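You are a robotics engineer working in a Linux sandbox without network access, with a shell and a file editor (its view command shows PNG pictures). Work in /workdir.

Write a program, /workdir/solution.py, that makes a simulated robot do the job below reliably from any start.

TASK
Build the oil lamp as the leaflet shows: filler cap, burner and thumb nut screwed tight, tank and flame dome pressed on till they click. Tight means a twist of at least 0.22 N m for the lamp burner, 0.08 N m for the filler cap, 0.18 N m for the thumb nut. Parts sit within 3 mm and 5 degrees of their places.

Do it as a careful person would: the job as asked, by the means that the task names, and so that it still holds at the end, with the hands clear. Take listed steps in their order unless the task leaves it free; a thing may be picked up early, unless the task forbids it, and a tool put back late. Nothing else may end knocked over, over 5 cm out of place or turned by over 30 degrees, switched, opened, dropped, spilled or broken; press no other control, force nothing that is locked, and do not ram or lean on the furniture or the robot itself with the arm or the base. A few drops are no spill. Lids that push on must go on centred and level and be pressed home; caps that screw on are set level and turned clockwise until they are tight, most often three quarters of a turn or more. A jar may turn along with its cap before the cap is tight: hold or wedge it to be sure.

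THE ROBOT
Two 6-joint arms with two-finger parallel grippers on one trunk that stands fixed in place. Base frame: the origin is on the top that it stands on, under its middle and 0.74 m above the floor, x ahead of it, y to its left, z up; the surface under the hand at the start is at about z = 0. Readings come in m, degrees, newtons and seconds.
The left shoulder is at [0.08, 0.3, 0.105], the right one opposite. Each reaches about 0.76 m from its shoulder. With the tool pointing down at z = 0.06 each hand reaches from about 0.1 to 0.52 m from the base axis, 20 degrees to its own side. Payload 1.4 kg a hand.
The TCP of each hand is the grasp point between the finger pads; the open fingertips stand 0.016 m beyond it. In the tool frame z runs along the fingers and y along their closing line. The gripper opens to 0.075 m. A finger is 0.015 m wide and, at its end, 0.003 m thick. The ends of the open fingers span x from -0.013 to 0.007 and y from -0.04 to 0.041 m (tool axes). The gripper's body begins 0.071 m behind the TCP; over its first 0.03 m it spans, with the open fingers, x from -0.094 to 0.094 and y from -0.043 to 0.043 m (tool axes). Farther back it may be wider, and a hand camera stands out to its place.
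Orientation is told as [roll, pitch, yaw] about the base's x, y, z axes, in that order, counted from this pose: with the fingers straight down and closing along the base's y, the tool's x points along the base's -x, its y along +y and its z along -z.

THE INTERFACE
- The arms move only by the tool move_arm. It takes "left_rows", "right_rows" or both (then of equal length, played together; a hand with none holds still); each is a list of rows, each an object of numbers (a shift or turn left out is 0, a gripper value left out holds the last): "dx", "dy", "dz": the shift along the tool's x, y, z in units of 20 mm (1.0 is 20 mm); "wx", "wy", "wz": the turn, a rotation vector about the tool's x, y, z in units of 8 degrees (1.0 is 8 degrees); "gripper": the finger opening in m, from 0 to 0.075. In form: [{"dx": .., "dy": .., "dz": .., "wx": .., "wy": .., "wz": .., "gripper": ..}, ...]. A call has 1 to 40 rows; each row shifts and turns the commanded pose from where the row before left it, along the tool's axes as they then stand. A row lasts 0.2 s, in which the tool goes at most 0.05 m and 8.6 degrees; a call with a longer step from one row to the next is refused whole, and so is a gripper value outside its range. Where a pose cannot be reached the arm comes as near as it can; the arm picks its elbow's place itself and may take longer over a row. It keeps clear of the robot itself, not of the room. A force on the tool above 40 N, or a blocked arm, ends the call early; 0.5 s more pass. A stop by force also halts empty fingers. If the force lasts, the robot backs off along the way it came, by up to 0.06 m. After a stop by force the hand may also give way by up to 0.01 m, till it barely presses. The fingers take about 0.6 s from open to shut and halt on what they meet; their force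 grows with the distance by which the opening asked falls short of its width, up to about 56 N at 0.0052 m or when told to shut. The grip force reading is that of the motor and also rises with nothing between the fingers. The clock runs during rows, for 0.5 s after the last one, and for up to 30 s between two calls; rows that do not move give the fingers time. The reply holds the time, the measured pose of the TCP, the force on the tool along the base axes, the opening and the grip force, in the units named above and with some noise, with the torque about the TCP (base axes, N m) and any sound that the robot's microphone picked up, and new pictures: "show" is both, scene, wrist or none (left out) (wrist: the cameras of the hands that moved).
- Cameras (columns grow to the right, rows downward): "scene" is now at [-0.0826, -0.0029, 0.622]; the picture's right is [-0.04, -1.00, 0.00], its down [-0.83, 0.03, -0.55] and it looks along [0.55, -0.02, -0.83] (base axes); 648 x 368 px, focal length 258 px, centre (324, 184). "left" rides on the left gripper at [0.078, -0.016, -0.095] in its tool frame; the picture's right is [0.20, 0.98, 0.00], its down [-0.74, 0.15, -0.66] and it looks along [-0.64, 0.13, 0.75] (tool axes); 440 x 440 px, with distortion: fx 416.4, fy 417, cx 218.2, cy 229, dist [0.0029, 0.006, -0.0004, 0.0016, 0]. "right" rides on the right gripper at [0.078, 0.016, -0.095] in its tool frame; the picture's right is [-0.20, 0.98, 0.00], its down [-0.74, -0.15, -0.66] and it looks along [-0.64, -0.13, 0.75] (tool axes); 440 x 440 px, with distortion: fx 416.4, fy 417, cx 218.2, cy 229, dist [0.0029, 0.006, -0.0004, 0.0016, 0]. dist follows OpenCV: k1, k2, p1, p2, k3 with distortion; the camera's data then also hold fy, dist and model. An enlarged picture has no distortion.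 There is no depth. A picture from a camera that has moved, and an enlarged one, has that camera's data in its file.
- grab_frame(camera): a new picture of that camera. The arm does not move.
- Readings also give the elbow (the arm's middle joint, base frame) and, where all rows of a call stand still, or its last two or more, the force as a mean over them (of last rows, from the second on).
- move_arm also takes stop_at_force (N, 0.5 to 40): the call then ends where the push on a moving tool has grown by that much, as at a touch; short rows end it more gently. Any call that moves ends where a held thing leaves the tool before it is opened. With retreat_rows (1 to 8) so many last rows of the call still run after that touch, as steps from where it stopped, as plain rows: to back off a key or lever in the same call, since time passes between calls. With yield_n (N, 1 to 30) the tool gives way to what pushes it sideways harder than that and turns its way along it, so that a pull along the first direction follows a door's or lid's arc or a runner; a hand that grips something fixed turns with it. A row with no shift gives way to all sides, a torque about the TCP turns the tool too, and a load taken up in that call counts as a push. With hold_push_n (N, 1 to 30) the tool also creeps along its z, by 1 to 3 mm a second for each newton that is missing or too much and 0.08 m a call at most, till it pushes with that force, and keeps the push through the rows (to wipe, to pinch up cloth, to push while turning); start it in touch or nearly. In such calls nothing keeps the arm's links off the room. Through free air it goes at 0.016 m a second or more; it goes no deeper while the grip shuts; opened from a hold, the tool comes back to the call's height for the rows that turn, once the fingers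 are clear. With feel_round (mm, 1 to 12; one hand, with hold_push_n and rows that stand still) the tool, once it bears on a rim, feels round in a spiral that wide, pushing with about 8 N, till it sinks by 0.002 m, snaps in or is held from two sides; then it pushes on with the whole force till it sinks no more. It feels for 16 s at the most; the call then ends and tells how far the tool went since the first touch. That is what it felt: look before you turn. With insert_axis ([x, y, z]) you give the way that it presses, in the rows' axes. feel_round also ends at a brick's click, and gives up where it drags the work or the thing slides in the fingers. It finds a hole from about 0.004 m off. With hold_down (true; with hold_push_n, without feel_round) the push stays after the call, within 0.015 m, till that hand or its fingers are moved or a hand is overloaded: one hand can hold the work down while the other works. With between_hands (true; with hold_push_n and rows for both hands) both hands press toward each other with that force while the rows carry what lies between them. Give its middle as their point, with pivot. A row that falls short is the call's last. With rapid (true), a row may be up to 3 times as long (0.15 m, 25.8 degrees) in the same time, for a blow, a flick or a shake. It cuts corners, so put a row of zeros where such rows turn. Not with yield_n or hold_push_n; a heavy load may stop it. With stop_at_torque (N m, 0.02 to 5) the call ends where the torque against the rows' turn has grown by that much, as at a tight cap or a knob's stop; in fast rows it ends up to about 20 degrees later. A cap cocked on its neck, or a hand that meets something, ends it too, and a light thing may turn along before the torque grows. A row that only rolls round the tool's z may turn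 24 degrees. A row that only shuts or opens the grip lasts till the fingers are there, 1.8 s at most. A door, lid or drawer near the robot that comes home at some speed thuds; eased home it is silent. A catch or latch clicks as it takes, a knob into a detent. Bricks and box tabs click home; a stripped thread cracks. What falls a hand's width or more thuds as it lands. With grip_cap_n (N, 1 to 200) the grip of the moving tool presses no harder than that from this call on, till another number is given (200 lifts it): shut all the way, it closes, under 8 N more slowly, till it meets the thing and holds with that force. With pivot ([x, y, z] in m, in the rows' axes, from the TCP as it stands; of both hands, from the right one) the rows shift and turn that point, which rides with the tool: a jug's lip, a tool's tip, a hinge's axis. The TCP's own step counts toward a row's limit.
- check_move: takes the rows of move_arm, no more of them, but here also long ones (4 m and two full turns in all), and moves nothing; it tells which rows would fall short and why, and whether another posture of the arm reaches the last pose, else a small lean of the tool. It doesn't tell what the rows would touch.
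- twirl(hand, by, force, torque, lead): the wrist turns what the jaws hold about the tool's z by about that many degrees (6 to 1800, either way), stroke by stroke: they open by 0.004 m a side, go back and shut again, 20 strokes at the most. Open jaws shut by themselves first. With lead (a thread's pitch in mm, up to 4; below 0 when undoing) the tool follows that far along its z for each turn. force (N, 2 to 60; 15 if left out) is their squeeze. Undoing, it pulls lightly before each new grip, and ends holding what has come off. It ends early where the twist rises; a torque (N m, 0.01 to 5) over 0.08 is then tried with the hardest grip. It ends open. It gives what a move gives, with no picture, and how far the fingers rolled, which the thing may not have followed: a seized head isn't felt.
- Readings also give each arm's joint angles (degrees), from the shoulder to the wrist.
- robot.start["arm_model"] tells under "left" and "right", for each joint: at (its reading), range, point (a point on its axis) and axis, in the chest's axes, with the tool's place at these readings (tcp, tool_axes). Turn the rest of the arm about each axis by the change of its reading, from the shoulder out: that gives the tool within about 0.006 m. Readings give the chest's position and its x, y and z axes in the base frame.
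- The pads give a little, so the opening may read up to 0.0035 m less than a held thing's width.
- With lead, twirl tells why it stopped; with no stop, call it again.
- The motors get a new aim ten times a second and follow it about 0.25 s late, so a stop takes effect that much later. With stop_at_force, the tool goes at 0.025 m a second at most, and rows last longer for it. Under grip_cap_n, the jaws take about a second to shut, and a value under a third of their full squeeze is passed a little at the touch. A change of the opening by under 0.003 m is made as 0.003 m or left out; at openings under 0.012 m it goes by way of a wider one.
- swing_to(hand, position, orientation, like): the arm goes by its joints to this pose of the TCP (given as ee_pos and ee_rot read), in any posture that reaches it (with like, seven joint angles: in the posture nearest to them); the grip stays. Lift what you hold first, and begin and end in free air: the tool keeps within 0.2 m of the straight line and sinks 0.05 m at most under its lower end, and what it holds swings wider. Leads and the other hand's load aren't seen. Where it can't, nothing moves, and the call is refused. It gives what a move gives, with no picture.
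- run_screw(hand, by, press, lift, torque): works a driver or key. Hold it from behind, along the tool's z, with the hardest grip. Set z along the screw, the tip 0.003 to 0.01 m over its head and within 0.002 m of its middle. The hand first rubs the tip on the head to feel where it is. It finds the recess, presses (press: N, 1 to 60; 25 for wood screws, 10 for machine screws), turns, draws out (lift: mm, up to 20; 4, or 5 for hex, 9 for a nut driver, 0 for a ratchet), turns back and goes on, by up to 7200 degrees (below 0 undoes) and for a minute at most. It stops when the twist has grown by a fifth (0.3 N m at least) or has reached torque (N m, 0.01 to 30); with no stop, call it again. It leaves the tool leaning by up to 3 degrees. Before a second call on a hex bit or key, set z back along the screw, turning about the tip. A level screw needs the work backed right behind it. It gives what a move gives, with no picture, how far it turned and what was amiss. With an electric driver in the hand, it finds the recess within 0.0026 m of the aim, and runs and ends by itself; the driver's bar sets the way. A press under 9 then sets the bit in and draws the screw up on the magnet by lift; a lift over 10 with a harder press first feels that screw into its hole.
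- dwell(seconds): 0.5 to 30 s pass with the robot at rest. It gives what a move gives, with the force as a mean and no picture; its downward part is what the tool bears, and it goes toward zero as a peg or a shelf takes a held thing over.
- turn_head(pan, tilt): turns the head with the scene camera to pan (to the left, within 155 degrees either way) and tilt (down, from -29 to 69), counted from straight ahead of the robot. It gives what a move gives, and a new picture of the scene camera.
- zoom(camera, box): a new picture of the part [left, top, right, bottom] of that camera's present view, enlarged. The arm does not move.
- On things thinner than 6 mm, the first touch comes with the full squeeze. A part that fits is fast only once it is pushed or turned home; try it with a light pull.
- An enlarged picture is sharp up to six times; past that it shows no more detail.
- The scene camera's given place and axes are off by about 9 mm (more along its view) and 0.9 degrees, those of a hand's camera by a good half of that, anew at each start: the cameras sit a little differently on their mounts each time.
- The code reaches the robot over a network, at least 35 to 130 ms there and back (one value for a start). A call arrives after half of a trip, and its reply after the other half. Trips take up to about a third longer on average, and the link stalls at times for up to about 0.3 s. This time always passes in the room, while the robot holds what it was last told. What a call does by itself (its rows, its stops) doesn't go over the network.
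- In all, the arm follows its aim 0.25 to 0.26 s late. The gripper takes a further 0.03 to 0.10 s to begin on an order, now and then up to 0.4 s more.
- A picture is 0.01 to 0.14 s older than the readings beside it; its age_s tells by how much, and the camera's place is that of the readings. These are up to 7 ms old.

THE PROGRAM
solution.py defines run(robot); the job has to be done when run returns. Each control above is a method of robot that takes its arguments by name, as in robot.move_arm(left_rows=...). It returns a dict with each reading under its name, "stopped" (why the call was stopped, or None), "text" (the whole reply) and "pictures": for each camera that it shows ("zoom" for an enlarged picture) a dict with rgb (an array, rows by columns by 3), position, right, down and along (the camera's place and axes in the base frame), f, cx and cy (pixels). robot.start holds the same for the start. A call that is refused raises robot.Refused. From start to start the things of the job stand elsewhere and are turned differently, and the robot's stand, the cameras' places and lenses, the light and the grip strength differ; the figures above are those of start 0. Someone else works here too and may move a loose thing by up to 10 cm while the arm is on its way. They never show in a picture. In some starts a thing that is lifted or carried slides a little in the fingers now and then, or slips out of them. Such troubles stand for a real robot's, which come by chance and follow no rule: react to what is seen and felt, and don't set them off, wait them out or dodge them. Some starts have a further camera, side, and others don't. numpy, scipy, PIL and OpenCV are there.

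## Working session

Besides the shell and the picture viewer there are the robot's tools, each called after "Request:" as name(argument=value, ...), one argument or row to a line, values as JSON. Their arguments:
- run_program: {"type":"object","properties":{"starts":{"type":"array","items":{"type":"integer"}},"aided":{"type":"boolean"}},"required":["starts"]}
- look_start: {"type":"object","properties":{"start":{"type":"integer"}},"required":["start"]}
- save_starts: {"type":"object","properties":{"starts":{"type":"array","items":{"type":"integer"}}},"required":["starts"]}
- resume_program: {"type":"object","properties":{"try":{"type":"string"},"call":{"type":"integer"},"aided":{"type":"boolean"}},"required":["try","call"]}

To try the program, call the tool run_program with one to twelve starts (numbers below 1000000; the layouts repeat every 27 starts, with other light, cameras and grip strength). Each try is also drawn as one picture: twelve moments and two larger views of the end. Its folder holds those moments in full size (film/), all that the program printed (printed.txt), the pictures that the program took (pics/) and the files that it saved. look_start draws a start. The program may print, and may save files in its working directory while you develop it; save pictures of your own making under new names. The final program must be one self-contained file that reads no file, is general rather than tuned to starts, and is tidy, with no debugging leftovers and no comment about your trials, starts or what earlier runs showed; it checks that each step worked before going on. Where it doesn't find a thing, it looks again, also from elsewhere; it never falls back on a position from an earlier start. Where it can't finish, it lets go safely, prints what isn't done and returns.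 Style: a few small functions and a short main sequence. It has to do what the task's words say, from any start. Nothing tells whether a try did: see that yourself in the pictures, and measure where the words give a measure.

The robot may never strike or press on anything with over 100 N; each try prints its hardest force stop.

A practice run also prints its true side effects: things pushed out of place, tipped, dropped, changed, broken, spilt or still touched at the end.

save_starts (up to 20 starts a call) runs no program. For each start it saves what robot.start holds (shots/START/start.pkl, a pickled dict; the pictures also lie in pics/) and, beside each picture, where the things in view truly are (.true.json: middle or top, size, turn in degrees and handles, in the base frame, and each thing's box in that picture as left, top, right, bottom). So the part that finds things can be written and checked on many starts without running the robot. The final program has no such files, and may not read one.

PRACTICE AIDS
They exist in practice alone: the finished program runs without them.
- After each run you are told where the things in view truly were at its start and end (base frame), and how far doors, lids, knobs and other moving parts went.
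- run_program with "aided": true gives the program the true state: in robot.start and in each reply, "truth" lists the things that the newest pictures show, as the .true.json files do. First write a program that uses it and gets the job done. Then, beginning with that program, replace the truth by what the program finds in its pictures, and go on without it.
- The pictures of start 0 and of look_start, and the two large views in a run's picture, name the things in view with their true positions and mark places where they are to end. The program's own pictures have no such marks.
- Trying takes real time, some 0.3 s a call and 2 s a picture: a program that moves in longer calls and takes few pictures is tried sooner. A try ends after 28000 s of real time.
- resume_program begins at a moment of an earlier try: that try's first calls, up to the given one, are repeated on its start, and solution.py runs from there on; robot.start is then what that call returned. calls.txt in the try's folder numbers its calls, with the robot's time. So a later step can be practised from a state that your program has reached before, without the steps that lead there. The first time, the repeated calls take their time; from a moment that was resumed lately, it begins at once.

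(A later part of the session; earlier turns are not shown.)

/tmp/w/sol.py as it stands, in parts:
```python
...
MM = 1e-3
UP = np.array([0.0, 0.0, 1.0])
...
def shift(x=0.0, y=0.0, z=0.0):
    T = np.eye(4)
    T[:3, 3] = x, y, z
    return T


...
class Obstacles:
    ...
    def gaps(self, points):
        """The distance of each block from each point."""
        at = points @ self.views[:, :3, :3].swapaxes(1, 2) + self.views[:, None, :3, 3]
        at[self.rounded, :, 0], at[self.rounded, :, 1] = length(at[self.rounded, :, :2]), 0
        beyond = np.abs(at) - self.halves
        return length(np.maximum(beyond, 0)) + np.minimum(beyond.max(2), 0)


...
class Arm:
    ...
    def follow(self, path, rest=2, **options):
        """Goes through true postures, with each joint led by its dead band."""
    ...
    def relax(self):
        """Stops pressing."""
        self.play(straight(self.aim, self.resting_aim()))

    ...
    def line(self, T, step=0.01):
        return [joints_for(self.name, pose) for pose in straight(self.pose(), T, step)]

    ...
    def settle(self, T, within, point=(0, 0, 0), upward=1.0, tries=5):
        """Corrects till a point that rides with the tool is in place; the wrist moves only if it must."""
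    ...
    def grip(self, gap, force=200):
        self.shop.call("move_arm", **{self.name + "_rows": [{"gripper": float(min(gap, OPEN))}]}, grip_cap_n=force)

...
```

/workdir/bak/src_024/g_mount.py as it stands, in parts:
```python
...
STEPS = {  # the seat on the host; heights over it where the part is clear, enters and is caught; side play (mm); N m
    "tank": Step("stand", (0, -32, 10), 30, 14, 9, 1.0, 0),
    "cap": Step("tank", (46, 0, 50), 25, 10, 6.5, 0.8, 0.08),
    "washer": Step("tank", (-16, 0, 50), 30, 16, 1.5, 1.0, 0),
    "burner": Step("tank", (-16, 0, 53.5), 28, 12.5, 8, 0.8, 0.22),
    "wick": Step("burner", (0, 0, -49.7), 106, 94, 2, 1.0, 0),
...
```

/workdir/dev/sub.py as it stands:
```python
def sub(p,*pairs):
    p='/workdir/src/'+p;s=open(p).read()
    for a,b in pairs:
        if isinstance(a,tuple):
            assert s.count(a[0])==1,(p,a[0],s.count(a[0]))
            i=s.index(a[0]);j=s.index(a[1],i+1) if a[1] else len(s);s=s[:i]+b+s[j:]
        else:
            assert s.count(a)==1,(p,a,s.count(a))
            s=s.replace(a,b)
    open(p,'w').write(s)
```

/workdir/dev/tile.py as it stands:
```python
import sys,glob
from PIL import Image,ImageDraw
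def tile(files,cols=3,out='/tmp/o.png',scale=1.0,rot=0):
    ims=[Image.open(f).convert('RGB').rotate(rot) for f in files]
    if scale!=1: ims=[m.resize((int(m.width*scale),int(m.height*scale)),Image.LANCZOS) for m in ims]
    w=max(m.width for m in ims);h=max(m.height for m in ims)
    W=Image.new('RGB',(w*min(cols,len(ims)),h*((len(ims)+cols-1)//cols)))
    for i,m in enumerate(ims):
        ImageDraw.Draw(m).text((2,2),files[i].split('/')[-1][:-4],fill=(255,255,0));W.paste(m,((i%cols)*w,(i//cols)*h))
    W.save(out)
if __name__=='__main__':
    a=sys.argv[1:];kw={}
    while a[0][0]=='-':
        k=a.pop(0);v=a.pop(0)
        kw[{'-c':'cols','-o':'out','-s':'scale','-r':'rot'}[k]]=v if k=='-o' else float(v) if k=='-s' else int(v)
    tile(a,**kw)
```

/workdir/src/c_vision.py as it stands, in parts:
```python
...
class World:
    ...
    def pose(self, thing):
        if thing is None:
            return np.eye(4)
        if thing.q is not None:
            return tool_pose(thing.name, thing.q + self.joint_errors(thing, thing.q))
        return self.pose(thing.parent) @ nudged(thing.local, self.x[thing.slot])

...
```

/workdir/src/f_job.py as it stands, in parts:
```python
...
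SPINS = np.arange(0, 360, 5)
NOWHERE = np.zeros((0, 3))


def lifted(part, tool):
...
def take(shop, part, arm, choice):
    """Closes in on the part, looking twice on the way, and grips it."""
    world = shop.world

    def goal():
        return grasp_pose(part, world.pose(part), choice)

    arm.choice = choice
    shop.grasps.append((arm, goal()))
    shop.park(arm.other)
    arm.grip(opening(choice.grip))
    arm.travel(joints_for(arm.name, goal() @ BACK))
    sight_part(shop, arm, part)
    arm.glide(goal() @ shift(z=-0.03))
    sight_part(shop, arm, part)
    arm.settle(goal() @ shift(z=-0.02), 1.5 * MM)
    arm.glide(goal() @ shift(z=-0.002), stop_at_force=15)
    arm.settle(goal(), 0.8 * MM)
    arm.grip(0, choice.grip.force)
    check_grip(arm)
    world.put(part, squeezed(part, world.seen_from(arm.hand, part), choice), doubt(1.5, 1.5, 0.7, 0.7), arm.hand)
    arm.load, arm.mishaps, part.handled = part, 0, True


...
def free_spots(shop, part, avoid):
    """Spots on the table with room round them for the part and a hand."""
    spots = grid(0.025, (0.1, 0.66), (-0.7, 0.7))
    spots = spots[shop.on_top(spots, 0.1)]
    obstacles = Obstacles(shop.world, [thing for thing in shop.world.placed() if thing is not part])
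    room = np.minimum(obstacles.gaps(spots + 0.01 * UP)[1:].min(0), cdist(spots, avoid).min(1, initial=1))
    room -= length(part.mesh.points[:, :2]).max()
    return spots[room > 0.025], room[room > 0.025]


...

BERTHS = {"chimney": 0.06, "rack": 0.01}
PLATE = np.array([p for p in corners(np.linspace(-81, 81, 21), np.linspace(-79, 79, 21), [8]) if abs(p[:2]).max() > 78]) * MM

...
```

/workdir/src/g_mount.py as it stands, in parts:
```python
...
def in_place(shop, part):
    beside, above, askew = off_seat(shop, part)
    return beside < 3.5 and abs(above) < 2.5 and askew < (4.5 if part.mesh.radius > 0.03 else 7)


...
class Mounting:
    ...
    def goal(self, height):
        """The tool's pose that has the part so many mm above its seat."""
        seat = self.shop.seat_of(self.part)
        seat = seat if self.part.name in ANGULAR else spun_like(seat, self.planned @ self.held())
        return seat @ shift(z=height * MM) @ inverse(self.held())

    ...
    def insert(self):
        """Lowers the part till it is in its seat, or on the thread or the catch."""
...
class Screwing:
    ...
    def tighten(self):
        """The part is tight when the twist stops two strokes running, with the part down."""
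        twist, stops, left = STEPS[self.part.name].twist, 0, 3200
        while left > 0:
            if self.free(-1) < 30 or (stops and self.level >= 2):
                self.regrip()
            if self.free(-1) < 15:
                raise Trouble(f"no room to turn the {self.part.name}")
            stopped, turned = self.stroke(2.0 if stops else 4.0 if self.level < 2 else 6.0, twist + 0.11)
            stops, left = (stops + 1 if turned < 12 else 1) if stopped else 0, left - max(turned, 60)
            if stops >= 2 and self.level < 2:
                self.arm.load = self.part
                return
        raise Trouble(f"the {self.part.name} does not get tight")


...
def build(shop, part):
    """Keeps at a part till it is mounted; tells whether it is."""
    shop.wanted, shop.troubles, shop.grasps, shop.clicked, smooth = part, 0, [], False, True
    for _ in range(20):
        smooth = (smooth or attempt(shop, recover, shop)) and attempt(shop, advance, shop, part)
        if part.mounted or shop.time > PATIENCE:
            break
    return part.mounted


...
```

View /tmp/w/a.jpg

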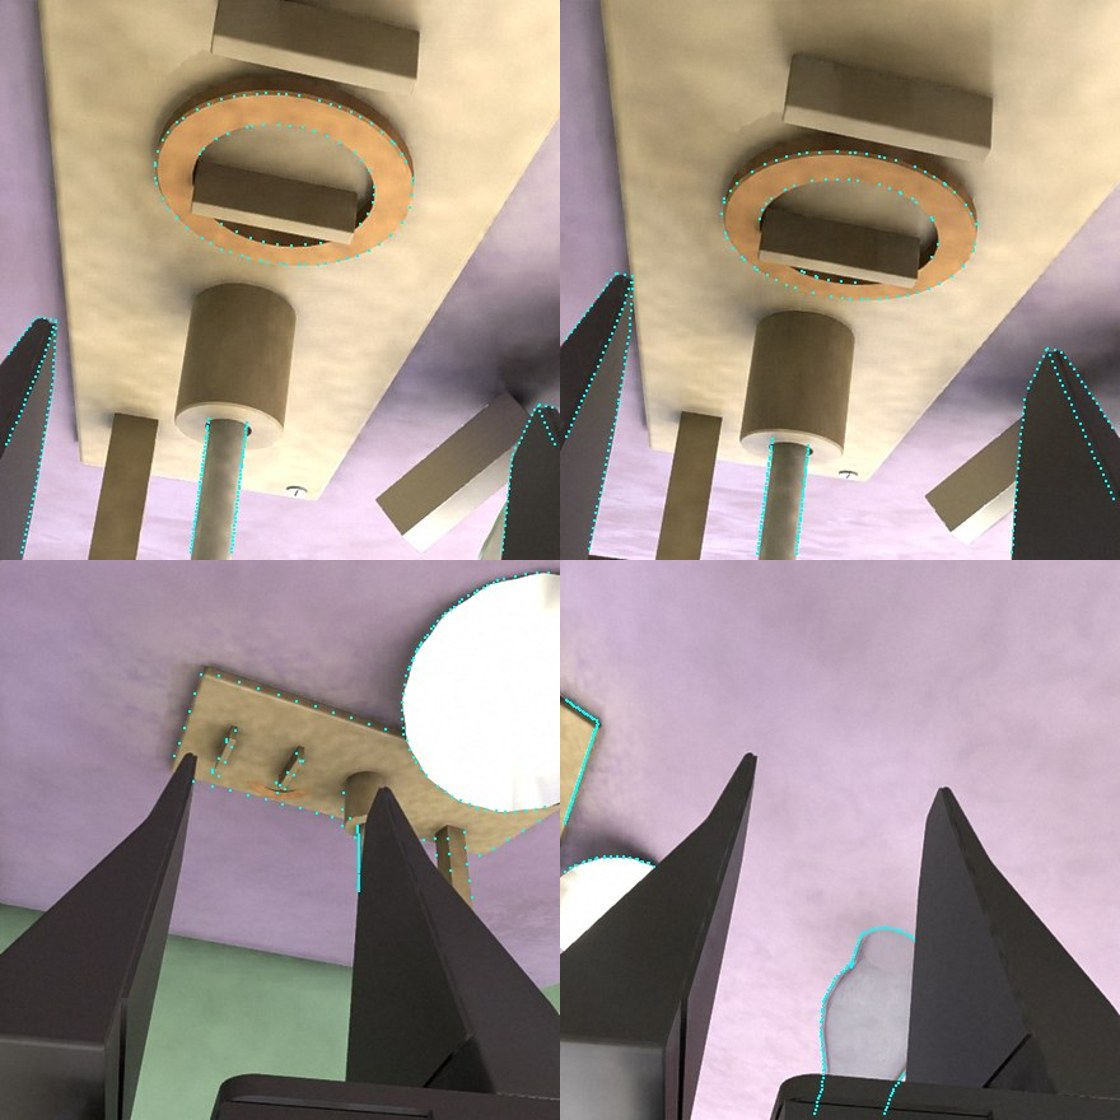

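```bash
cd /workdir/runs; sed -n '1,/== built tank/p' 039_start123/trace.txt | grep -A1 '^> let_go\|^> slide_on\|^> mount' | grep -v '^--' | paste - - | cut -c1-110; grep 'survey' 039_start123/trace.txt | head -2; sed -n 138,150p ../dev/har.py; cd /workdir;  grep -c '^> set_aside' runs/03[0-9]_start*/trace.txt | awk -F: '$2>=3' | tr '\n' ' '; echo; sed -n '1,/== built tank/p' runs/039_start122/trace.txt | grep '^>\|^!!\|MISS' | cut -c1-140
```

```text
> let_go left (real 315s)	#86 t172  L n1 {'grip_cap_n': 200} p [285.7 516.9  40.4] F [ 0.1 -0.1  0.3] M [0.01,
> let_go right (real 396s)	#116 t224  R n1 {'grip_cap_n': 200} p [ 402.9 -367.1   18.4] F [0.1 0.2 0.8] M [0.0
> let_go left (real 460s)	#147 t272  L n1 {'grip_cap_n': 200} p [ 202.8 -136.3  145.7] F [-0.2 -0.1  0.1] M [0
> let_go right (real 524s)	#181 t326  R n1 {'grip_cap_n': 200} p [ 197.6 -171.9  143.4] F [-0.1 -0.1 -1.1] M [
> let_go right (real 603s)	#219 t392  R n1 {'grip_cap_n': 200} p [ 225.7 -166.   146.1] F [ 0.9 -0.3  1. ] M [
> let_go left (real 682s)	#250 t445  L n1 {'grip_cap_n': 200} p [ 228.9 -155.7  144.3] F [-0.2 -0.7 -1. ] M [0
> let_go right (real 864s)	#282 t499  R n1 {'grip_cap_n': 200} p [ 221.6 -170.1  144.1] F [-0.7 -0.  -1.2] M [
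> let_go left (real 942s)	#317 t559  L n1 {'grip_cap_n': 200} p [ 204.2 -165.6  152.1] F [-0.5  0.5 -0.6] M [0
> let_go left (real 1020s)	#355 t621  L n1 {'grip_cap_n': 200} p [ 203.2 -162.   146.1] F [-0.6  1.5 -1.1] M [
> let_go right (real 1096s)	#388 t674  R n1 {'grip_cap_n': 200} p [ 223.4 -170.5  143.9] F [0.7 0.9 1.1] M [0.
> let_go right (real 1168s)	#415 t720  R n1 {'grip_cap_n': 200} p [ 193.7 -176.2  143.4] F [-0.1 -0.   0.2] M 
> let_go left (real 1250s)	#449 t775  L n1 {'grip_cap_n': 200} p [ 207.6 -166.5  145.7] F [-0.8  0.7 -0.2] M [
> let_go left (real 1336s)	#487 t837  L n1 {'grip_cap_n': 200} p [ 206.  -136.1  148.3] F [ 1.6 -2.2  0.2] M [
> let_go right (real 1408s)	#519 t892  R n1 {'grip_cap_n': 200} p [ 196.9 -141.6  145.1] F [-0.1  0.   0.2] M 
> let_go left (real 1473s)	#550 t942  L n1 {'grip_cap_n': 200} p [ 204.8 -159.   145.5] F [-0.8  1.9 -1.6] M [
> let_go right (real 1546s)	#585 t996  R n1 {'grip_cap_n': 200} p [ 196.2 -171.2  143.9] F [-0.5  0.1  0.2] M 
> let_go left (real 1622s)	#616 t1049  L n1 {'grip_cap_n': 200} p [ 207.  -160.   146.6] F [ 1.8 -1.6 -0.2] M 
> slide_on (real 1647s)	> take stand right w66 f1 t10 a0 (real 1648s)
> let_go right (real 1680s)	#637 t1091  R n1 {'grip_cap_n': 200} p [233.4   7.2  30.1] F [ 0.1 -3.4 -0.1] M [0
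> mount tank (real 1702s)	> take tank left w58 f0 t5 a0 (real 1703s)
> let_go left stand (real 1796s)	#680 t1162  L n1 {'grip_cap_n': 200} p [260.8  55.   48.6] F [-0.  -0.1  1.1]
  survey stand [371,-21,105]; tank [176,51,33]; rack [395,250,49]; leaflet [644,-160,131]; cap [226,-75,7]; washer [402,177,10]; burner [243,-304,22]; wick [393,245,60]; collar [327,-442,10]; dome [395,-268,20]; nut [366,-180,7]; chimney [198,-177,80]; reflector [402,387,18] L53
def restore(robot,run,tag):
    shop,S.n,S.truth,kw=pickle.load(open('/workdir/runs/%s/cp_%s.pkl'%(run,tag),'rb'));shop.robot=Proxy(robot)
    for n,t in shop.things.items():
        new={x.name:x for x in make_things()}[n];t.mesh,t.blocks=new.mesh,new.blocks
    return shop
def calib(shop):
    for a in shop.arms:
        x=shop.world.x;sd=np.sqrt(np.diag(shop.world.P))
        T('  calib',a.name,np.degrees(x[a.hand.slot][:6]).round(2).tolist(),'sd',np.degrees(sd[a.hand.slot][:6]).round(2).tolist(),'cam',np.degrees(x[a.camera.slot][:3]).round(2).tolist(),(x[a.camera.slot][3:]*1e3).round(1).tolist())
def ch(c): return 'w%.0f f%d t%d a%d'%(c.grip.width,[i for i,f in enumerate(c.grip.frames) if f is c.frame or np.allclose(f,c.frame)][0],c.tilt,c.askew)
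_rec=g_mount.recover
def recover(shop):
    r=shop.robot;shop.robot=None;pickle.dump((shop,dict(S.truth)),open('trouble%03d.pkl'%S.n,'wb'));shop.robot=r
runs/030_start23/trace.txt:17 runs/031_start25/trace.txt:3 runs/031_start42/trace.txt:4 runs/031_start44/trace.txt:3 runs/032_start29/trace.txt:3 runs/032_start30/trace.txt:4 runs/032_start34/trace.txt:3 runs/033_start56/trace.txt:5 runs/033_start57/trace.txt:3 runs/033_start61/trace.txt:3 runs/034_start69/trace.txt:5 runs/034_start70/trace.txt:19 runs/034_start71/trace.txt:20 runs/034_start72/trace.txt:18 runs/034_start73/trace.txt:18 runs/034_start75/trace.txt:16 runs/034_start76/trace.txt:20 runs/035_start78/trace.txt:8 runs/035_start79/trace.txt:5 runs/035_start80/trace.txt:16 runs/035_start81/trace.txt:14 runs/035_start82/trace.txt:12 runs/035_start83/trace.txt:5 runs/035_start85/trace.txt:4 runs/039_start115/trace.txt:3 runs/039_start122/trace.txt:4 runs/039_start123/trace.txt:17 
> set_aside tank (real 332s)
> take tank left w58 f0 t0 a0 (real 362s)
  #98 look L:  MISS tank
!! tank: the tank is not where it was
> recover (real 374s)
> set_aside tank (real 429s)
> take tank left w58 f0 t0 a0 (real 437s)
  #130 look L: fingers 0.40/0.5 MISS tank
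!! tank: the tank is not where it was
> recover (real 448s)
> set_aside tank (real 495s)
> take tank right w58 f1 t5 a0 (real 503s)
  #160 look R: fingers 0.49/0.3 MISS tank
!! tank: the tank is not where it was
> recover (real 515s)
> set_aside tank (real 556s)
> take tank right w58 f1 t5 a0 (real 557s)
> lay_down right (real 580s)
> let_go right (real 602s)
  #207 look R: fingers 0.72/0.0 MISS tank
!! tank: the tank is not where it was
> recover (real 617s)
> slide_on (real 796s)
> take stand right w66 f3 t15 a0 (real 796s)
> let_go right (real 840s)
> mount tank (real 872s)
> take tank right w58 f1 t10 a0 (real 885s)
  #277 look R: fingers 0.76/0.0 MISS tank
!! tank: the tank is not where it was
> recover (real 902s)
> mount tank (real 961s)
> take tank left w58 f0 t10 a0 (real 976s)
> let_go left stand (real 1070s)
```

```bash
cd /workdir; python3 - <<'E'
import sys; sys.path.insert(0,'dev')
from sub import sub
sub('f_job.py',
('''    room = np.minimum(obstacles.gaps(spots + 0.01 * UP)[1:].min(0), cdist(spots, avoid).min(1, initial=1))
''','''    beside = cdist(spots, avoid).min(1, initial=1) - 1.5 * BERTHS.get(part.name, 0)
    room = np.minimum(obstacles.gaps(spots + 0.01 * UP)[1:].min(0), beside)
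'''),
('''BERTHS = {"chimney": 0.06, "rack": 0.01}
''',''),
('''NOWHERE = np.zeros((0, 3))
''','''NOWHERE = np.zeros((0, 3))
BERTHS = {"chimney": 0.06, "rack": 0.01}
'''),
('''    arm.settle(goal(), 0.8 * MM)
    arm.grip(0, choice.grip.force)
''','''    arm.settle(goal(), 0.8 * MM)
    if choice.grip.bite < 3:  # a thin edge is only caught with the fingertips on what it lies on
        arm.follow(arm.line(shift(z=-0.004) @ arm.pose(), 0.001), stop_at_force=6)
        arm.relax()
    arm.grip(0, choice.grip.force)
'''))
sub('g_mount.py',
('''            if stops >= 2 and self.level < 2:''','''            if stops >= 2 and self.level < min(1.5 + stops / 4, 3):'''),
('''    return beside < 3.5 and abs(above) < 2.5 and askew''','''    return beside < 3.5 and abs(above) < (3 if STEPS[part.name].twist else 2.5) and askew'''),
('''    for _ in range(20):
        smooth''','''    for _ in range(30):
        smooth'''))
E
cd runs/039_start122; python3 ../../dev/tile.py -c 3 -o /tmp/w/a.jpg v098.jpg v130.jpg v160.jpg v207.jpg v277.jpg $(grep -m1 -o '#2[89][0-9] look.*tank 0' trace.txt | sed 's/#\([0-9]*\).*/v\1.jpg/'); sed -n '/def fit/,/def trial/p' ../../src/c_vision.py | head -120
```

```text
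    def fit(self, picture, thing, least=0.45, wide=6.0):
        """Fits the thing to the picture and keeps the result if it is good; gives its quality."""
        prior, middle = self.x, carry(self.seen_from(picture.camera, thing), thing.mesh.centre)
        if not picture.holds(picture.pixels(middle), -picture.f * thing.mesh.radius / max(middle[2], 0.02)):
            return 0.0
        self.slide(picture, thing)
        for widths in ([wide, wide, 0.7 * wide, 0.5 * wide], [0.5 * wide, 2, 2, 1.5], [1.5, 1, 1, 1]):
            result = self.refine(picture, thing, prior, widths)
            if result is None:
                self.x = prior
                return 0.0
        quality, P = result
        change = self.x - prior
        surprise = change @ np.linalg.pinv(self.P, 1e-10, hermitian=True) @ change
        if quality < least or surprise > 40:
            self.x = prior
            return 0.0
        self.P = (P + P.T) / 2
        return quality

    def refit(self, picture, thing, least, loose, doubts, possible):
        """Fits a thing that may have moved with the loose one by one of these doubts: the farther, the better it must fit."""
        saved, best, pose = (self.x, self.P), (0.0, self.x, self.P), self.pose(thing)
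        for sigma in doubts:
            self.x, self.P = saved[0], saved[1].copy()
            self.loosen(loose, sigma)
            quality = self.fit(picture, thing, least)
            if quality > (1.1 + 25 * apart(thing.mesh, pose, self.pose(thing))) * best[0] and possible(thing):
                best, pose = (quality, self.x, self.P), self.pose(thing)
        quality, self.x, self.P = best
        return quality

    def trial(self, picture, thing, T, sigma):
```

View /tmp/w/a.jpg

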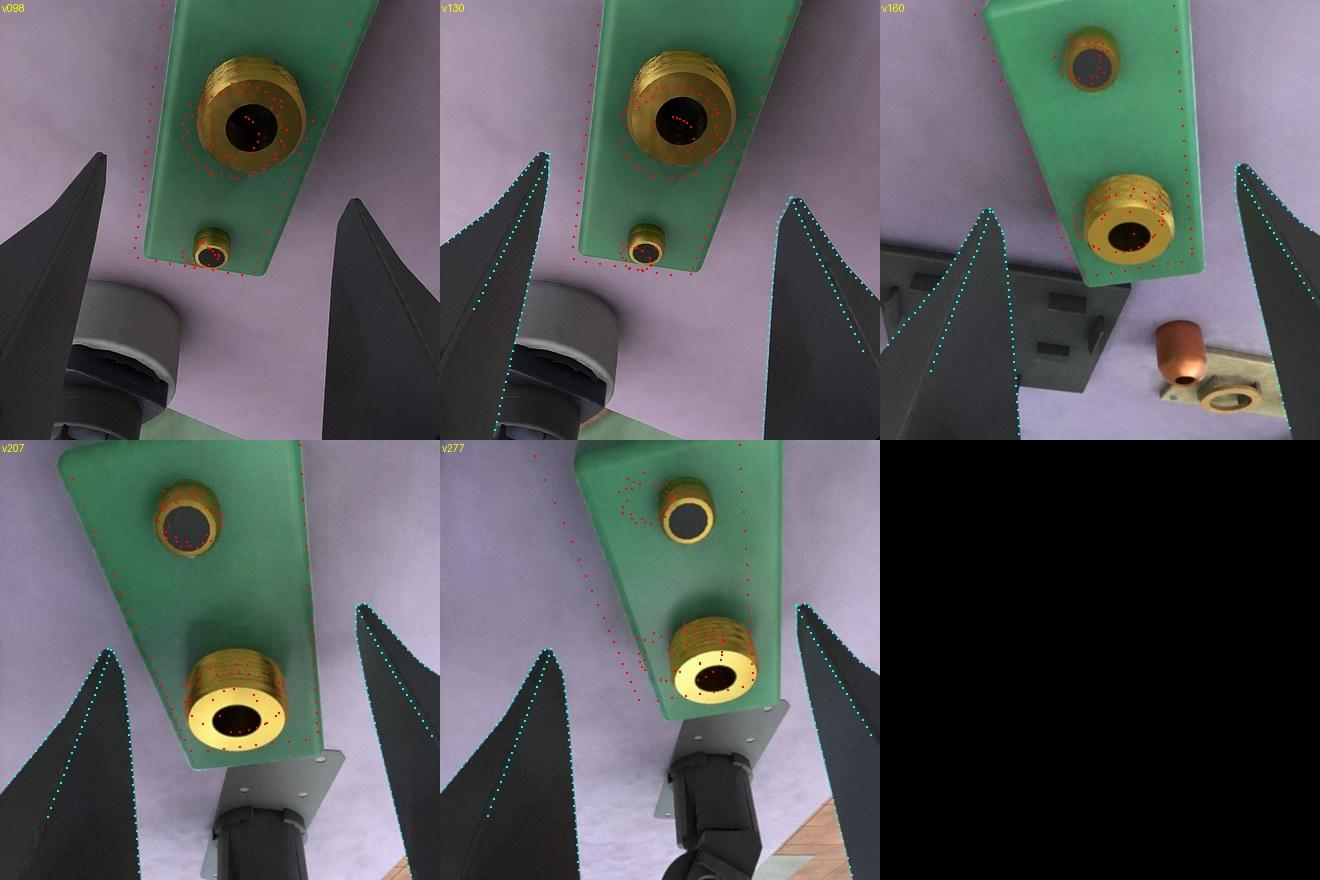

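```bash
cd /workdir; sed -n '/def edge_points/,/def fit/p' src/c_vision.py; sed -n '/^class Picture/,/^class World/p' src/c_vision.py | sed -n '1,95p'; sed -n 75,85p src/b_things.py; ls runs/039_start122/raw*
```

```text
    def edge_points(self, picture, thing, count=400):
        """Visible points on the thing's edges, in its own frame, with their normals in the picture."""
        T = self.seen_from(picture.camera, thing)
        points, normals = edge_points(picture, thing.mesh, T, 8 * count)
        inside = np.flatnonzero(picture.holds(picture.pixels(carry(T, points))))
        inside = inside[::len(inside) // count + 1]
        seen = inside[self.in_sight(picture, carry(T, points[inside]))]
        return points[seen], normals[seen]

    def slide(self, picture, thing):
        """Coarse match: moves the estimate across the picture to where its edges suit best."""
        points, normals = self.edge_points(picture, thing, 200)
        if len(points) < 12:
            return
        at = carry(self.seen_from(picture.camera, thing), points)
        G = self.relative_twists(picture.camera, thing)
        middle = at.mean(0)
        H = picture.f / middle[2] * np.c_[np.eye(2), -middle[:2] / middle[2]] @ np.c_[-skew(middle), np.eye(3)] @ G
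        S = H @ self.P @ H.T + np.eye(2)
        reach = np.minimum(3.5 * np.sqrt(np.diag(S)), 200)
        step = max(1.5, reach.max() / 30)
        shifts = corners(*(np.arange(-(r // step), r // step + 1) * step for r in reach), [0])[:, :2]
        gain = self.P @ H.T @ np.linalg.inv(S)
        twists = shifts @ (G @ gain).T
        uv = picture.pixels(at + np.cross(twists[:, None, :3], at) + twists[:, None, 3:])
        score = match(picture, uv, normals, round(step)) - 0.005 * np.sum(shifts @ np.linalg.inv(S) * shifts, axis=1)
        self.x = self.x + gain @ shifts[np.argmax(score)]

    def refine(self, picture, thing, prior, widths):
        """Pulls the thing's edges onto the picture's, with ever less tolerance; gives their support."""
        points, normals = self.edge_points(picture, thing)
        if len(points) < 25:
            return None
        at = carry(self.seen_from(picture.camera, thing), points)
        start = picture.pixels(at)
        noise = np.hypot(0.7, 0.2 * MM * picture.f / at[:, 2].mean())
        offsets, strengths = picture.steps(start, normals, int(3 * noise * widths[0]) + 2)
        for width in widths:
            at = carry(self.seen_from(picture.camera, thing), points)
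            gaps = offsets - np.sum((picture.pixels(at) - start) * normals, axis=1)[:, None]
            near = strengths * np.exp(-0.5 * (gaps / (noise * width)) ** 2)
            gap, support = np.take_along_axis(gaps, near.argmax(1)[:, None], 1)[:, 0], near.max(1)
            pull = picture.f / at[:, 2:] * np.c_[normals, -np.sum(normals * at[:, :2], axis=1) / at[:, 2]]
            A = np.c_[np.cross(at, pull), pull]
            weights = support / (support + 0.2) * min(1, 40 / len(points)) / (noise ** 2 * max(width, 1))
            swelling = pull @ unit(at.mean(0))
            swelling *= EDGE_BIAS * picture.f / at[:, 2].mean() / (np.median(np.abs(swelling)) + 1e-9)
            weighted = A.T * weights - np.outer(A.T @ (weights * swelling), weights * swelling) / (1 + weights @ swelling ** 2)
            G, information = self.relative_twists(picture.camera, thing), weighted @ A
            gain = self.P @ G.T @ np.linalg.inv(np.eye(6) + information @ G @ self.P @ G.T)
            self.x = prior + gain @ weighted @ (gap + A @ G @ (self.x - prior))
        return support.mean(), self.P - gain @ information @ G @ self.P

    def fit(self, picture, thing, least=0.45, wide=6.0):
def edge_points(picture, mesh, T, count):
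    """Points on the edges of a mesh posed at T before the camera, and their normals in the picture."""
    edges, fractions = mesh.outline(inverse(T)[:3, 3], count)
    a, b = mesh.points[mesh.edges[edges].T]
    along = unit(picture.pixels(carry(T, b)) - picture.pixels(carry(T, a)))
    return a + fractions[:, None] * (b - a), along[:, ::-1] * (1, -1)


def match(picture, uv, normals, blur):
    """How well edges with these normals suit the picture, for each set of pixel places."""
    nx, ny = normals.T
    return np.mean(np.minimum(np.sum(picture.read(picture.grain(blur), uv) * np.c_[nx * nx - ny * ny, 2 * nx * ny],
                                     axis=-1), 0.8), axis=-1)
class Picture:
    """A picture without distortion from the camera that the Thing `camera` stands for."""

    def __init__(self, camera, data):
        self.camera, self.f, self.centre = camera, float(data["f"]), np.array([data["cx"], data["cy"]], float)
        self.rgb = cv2.GaussianBlur(np.asarray(data["rgb"], np.float32), (0, 0), 0.8)
        self.size = np.array(self.rgb.shape[1::-1])
        grey = self.rgb.mean(2, keepdims=True)
        vivid = 2 * self.rgb - 1.3 * grey
        scale = 0.5 / (cv2.GaussianBlur(grey, (0, 0), 2.5)[..., None] + 40)
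        self.slopes = [cv2.Sobel(vivid, -1, *way, ksize=1) * scale for way in ((1, 0), (0, 1))]
        self.faint = 0.012 + 2 * np.median(np.hypot(*map(length, self.slopes)))
        self.maps = {}

    def pixels(self, points):
        return points[..., :2] / np.maximum(points[..., 2:], 1e-3) * self.f + self.centre

    def holds(self, uv, border=2):
        return np.all((uv >= border) & (uv < self.size - border), axis=-1)

    def read(self, image, uv):
        """The image's values at an array of pixel places."""
        flat = uv.reshape(-1, 2).astype(np.float32)
        rows = np.resize(flat, (len(flat) // 1024 + 1, 1024, 2))
        values = cv2.remap(image, rows, None, cv2.INTER_LINEAR).reshape(-1, *image.shape[2:])
        return values[:len(flat)].reshape(uv.shape[:-1] + image.shape[2:])

    def steps(self, uv, normals, reach):
        """Edges met within reach along each normal: their offsets and strengths (0 to 1)."""
        offsets = np.arange(-reach, reach + 1.0)
        along = normals[:, ::-1] * (1, -1)
        lines = uv[:, None] + offsets[:, None] * normals[:, None]
        gx, gy = (sum(self.read(g, lines + k * along[:, None]) for k in (-2, 0, 2)) / 3 for g in self.slopes)
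        nx, ny = normals.T[..., None, None]
        size, askew = length(gx * nx + gy * ny), length(gx * ny - gy * nx)
        before, here, after = size[:, :-2], size[:, 1:-1], size[:, 2:]
        strength = np.maximum(here - 1.5 * askew[:, 1:-1], 0) * ((here > before) & (here >= after))
        fraction = 0.5 * (after - before) / np.maximum(2 * here - before - after, 1e-9)
        return offsets[1:-1] + np.clip(fraction, -0.5, 0.5), strength ** 2 / (strength ** 2 + self.faint ** 2)

    def grain(self, blur):
        """The direction of the edges near each pixel, as cosine and sine of its double."""
        if blur not in self.maps:
            gx, gy = self.slopes
            xx, yy, xy = (np.sum(a * b, axis=2) for a, b in ((gx, gx), (gy, gy), (gx, gy)))
            pair = np.dstack([xx - yy, 2 * xy]) / (xx + yy + self.faint ** 2)[..., None]
            self.maps[blur] = cv2.GaussianBlur(pair, (0, 0), blur) * np.hypot(1, 0.7 * blur)
        return self.maps[blur]

    def erase(self, uv):
        """Wipes out the edges at these pixels, so that no other thing is matched to them."""
        keep = np.ones(self.rgb.shape[:2], np.float32)
        keep[uv[:, 1].astype(int), uv[:, 0].astype(int)] = 0
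        keep = cv2.erode(keep, np.ones((5, 5), np.uint8))[..., None]
        self.slopes, self.maps = [slopes * keep for slopes in self.slopes], {"tints": self.tints()}

    def unprinted(self):
        """A copy without thin dark lines, in which a printed sheet shows little but its outline."""
        rgb = cv2.morphologyEx(self.rgb, cv2.MORPH_CLOSE, np.ones((int(self.f / 60),) * 2, np.uint8))
        return Picture(self.camera, {"rgb": rgb, "f": self.f, "cx": self.centre[0], "cy": self.centre[1]})

    def tints(self):
        """Red against green, green against blue and brightness, all relative to the table's."""
        if "tints" not in self.maps:
            r, g, b = np.log(self.rgb + 8).transpose(2, 0, 1)
            tints = np.dstack([r - g, g - b, (r + g + b) / 3])
            table = (tints[..., 0] > tints[..., 1] + 0.11) & (tints[..., 1] < -0.04) & (self.rgb.mean(2) > 55)
            if table.mean() > 0.1 or self.camera.table is None:
                self.camera.table = np.median(tints[table], axis=0) if table.any() else TABLE_TINT
            self.maps["tints"] = tints - self.camera.table.astype(np.float32)
        return self.maps["tints"]

    def likeness(self, colour):
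        """How well each pixel suits a colour (0 to 1); a mirror may show any."""
        if colour == "mirror":
            return 1 - 0.4 * self.likeness("table")
        if colour not in self.maps:
            low, high = np.array(COLOURS[colour], np.float32).T
            beyond = np.maximum(np.maximum(low - self.tints(), self.tints() - high), 0) / np.float32([0.04, 0.04, 0.15])
            self.maps[colour] = np.exp(-0.5 * np.sum(beyond ** 2, axis=2))
        return self.maps[colour]


# ---------------------------------------------------------------- what is known

JOINT_OFFSETS = np.radians([1.2, 0.7, 0.7, 2.2, 1.0, 2.5])
JOINT_GIVE = np.radians([0, 0.035, 0.05, 0.55, 0.7, 0])
JOINT_SLACK = np.radians([0.06, 0.06, 0.06, 0.1, 0.1, 0.1])
EDGE_BIAS = 0.15 * MM  # a thing may look this much stouter or slimmer, which makes its size a poor gauge of depth


def doubt(tilt=0.0, yaw=0.0, across=0.0, up=0.0):
    """Standard deviations of a pose, from degrees and mm."""
    return np.r_[np.radians([tilt, tilt, yaw]), np.array([across, across, up]) * MM]

def make_tank():
    neck = lathe([(7.7, 40), (16.9, 40), (16.9, 64.2), (15.1, 66), (7.7, 66)], (-16, 0, 0))
    filler = lathe([(5.4, 40), (7.7, 40), (7.7, 59), (6.6, 60), (5.4, 60)], (46, 0, 0), 24)
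    return Thing("tank", Mesh(box((-65, 65), (-29, 29), (0, 49.9), 3.5), neck, filler), "green",
                 [block((-65, 65), (-29, 29), (0, 50)), drum(17, (50, 66), -16), drum(8, (50, 60), 46)])


DISH = turn(0, 90) @ shift(0, -0.0069)
SLEEVE = [lathe([(4.25, 0), (7.75, 0), (7.75, 48.1), (4.25, 48.1)], sides=4), box((-6, 6), (-29.6, -7), (0.1, 3.4))]


runs/039_start122/raw098.pkl
runs/039_start122/raw130.pkl
runs/039_start122/raw160.pkl
runs/039_start122/raw207.pkl
runs/039_start122/raw277.pkl
runs/039_start122/raw461.pkl
runs/039_start122/raw501.pkl
runs/039_start122/raw593.pkl
runs/039_start122/raw596.pkl
runs/039_start122/raw598.pkl
runs/039_start122/raw600.pkl
runs/039_start122/raw603.pkl
runs/039_start122/raw607.pkl
runs/039_start122/raw749.pkl
```

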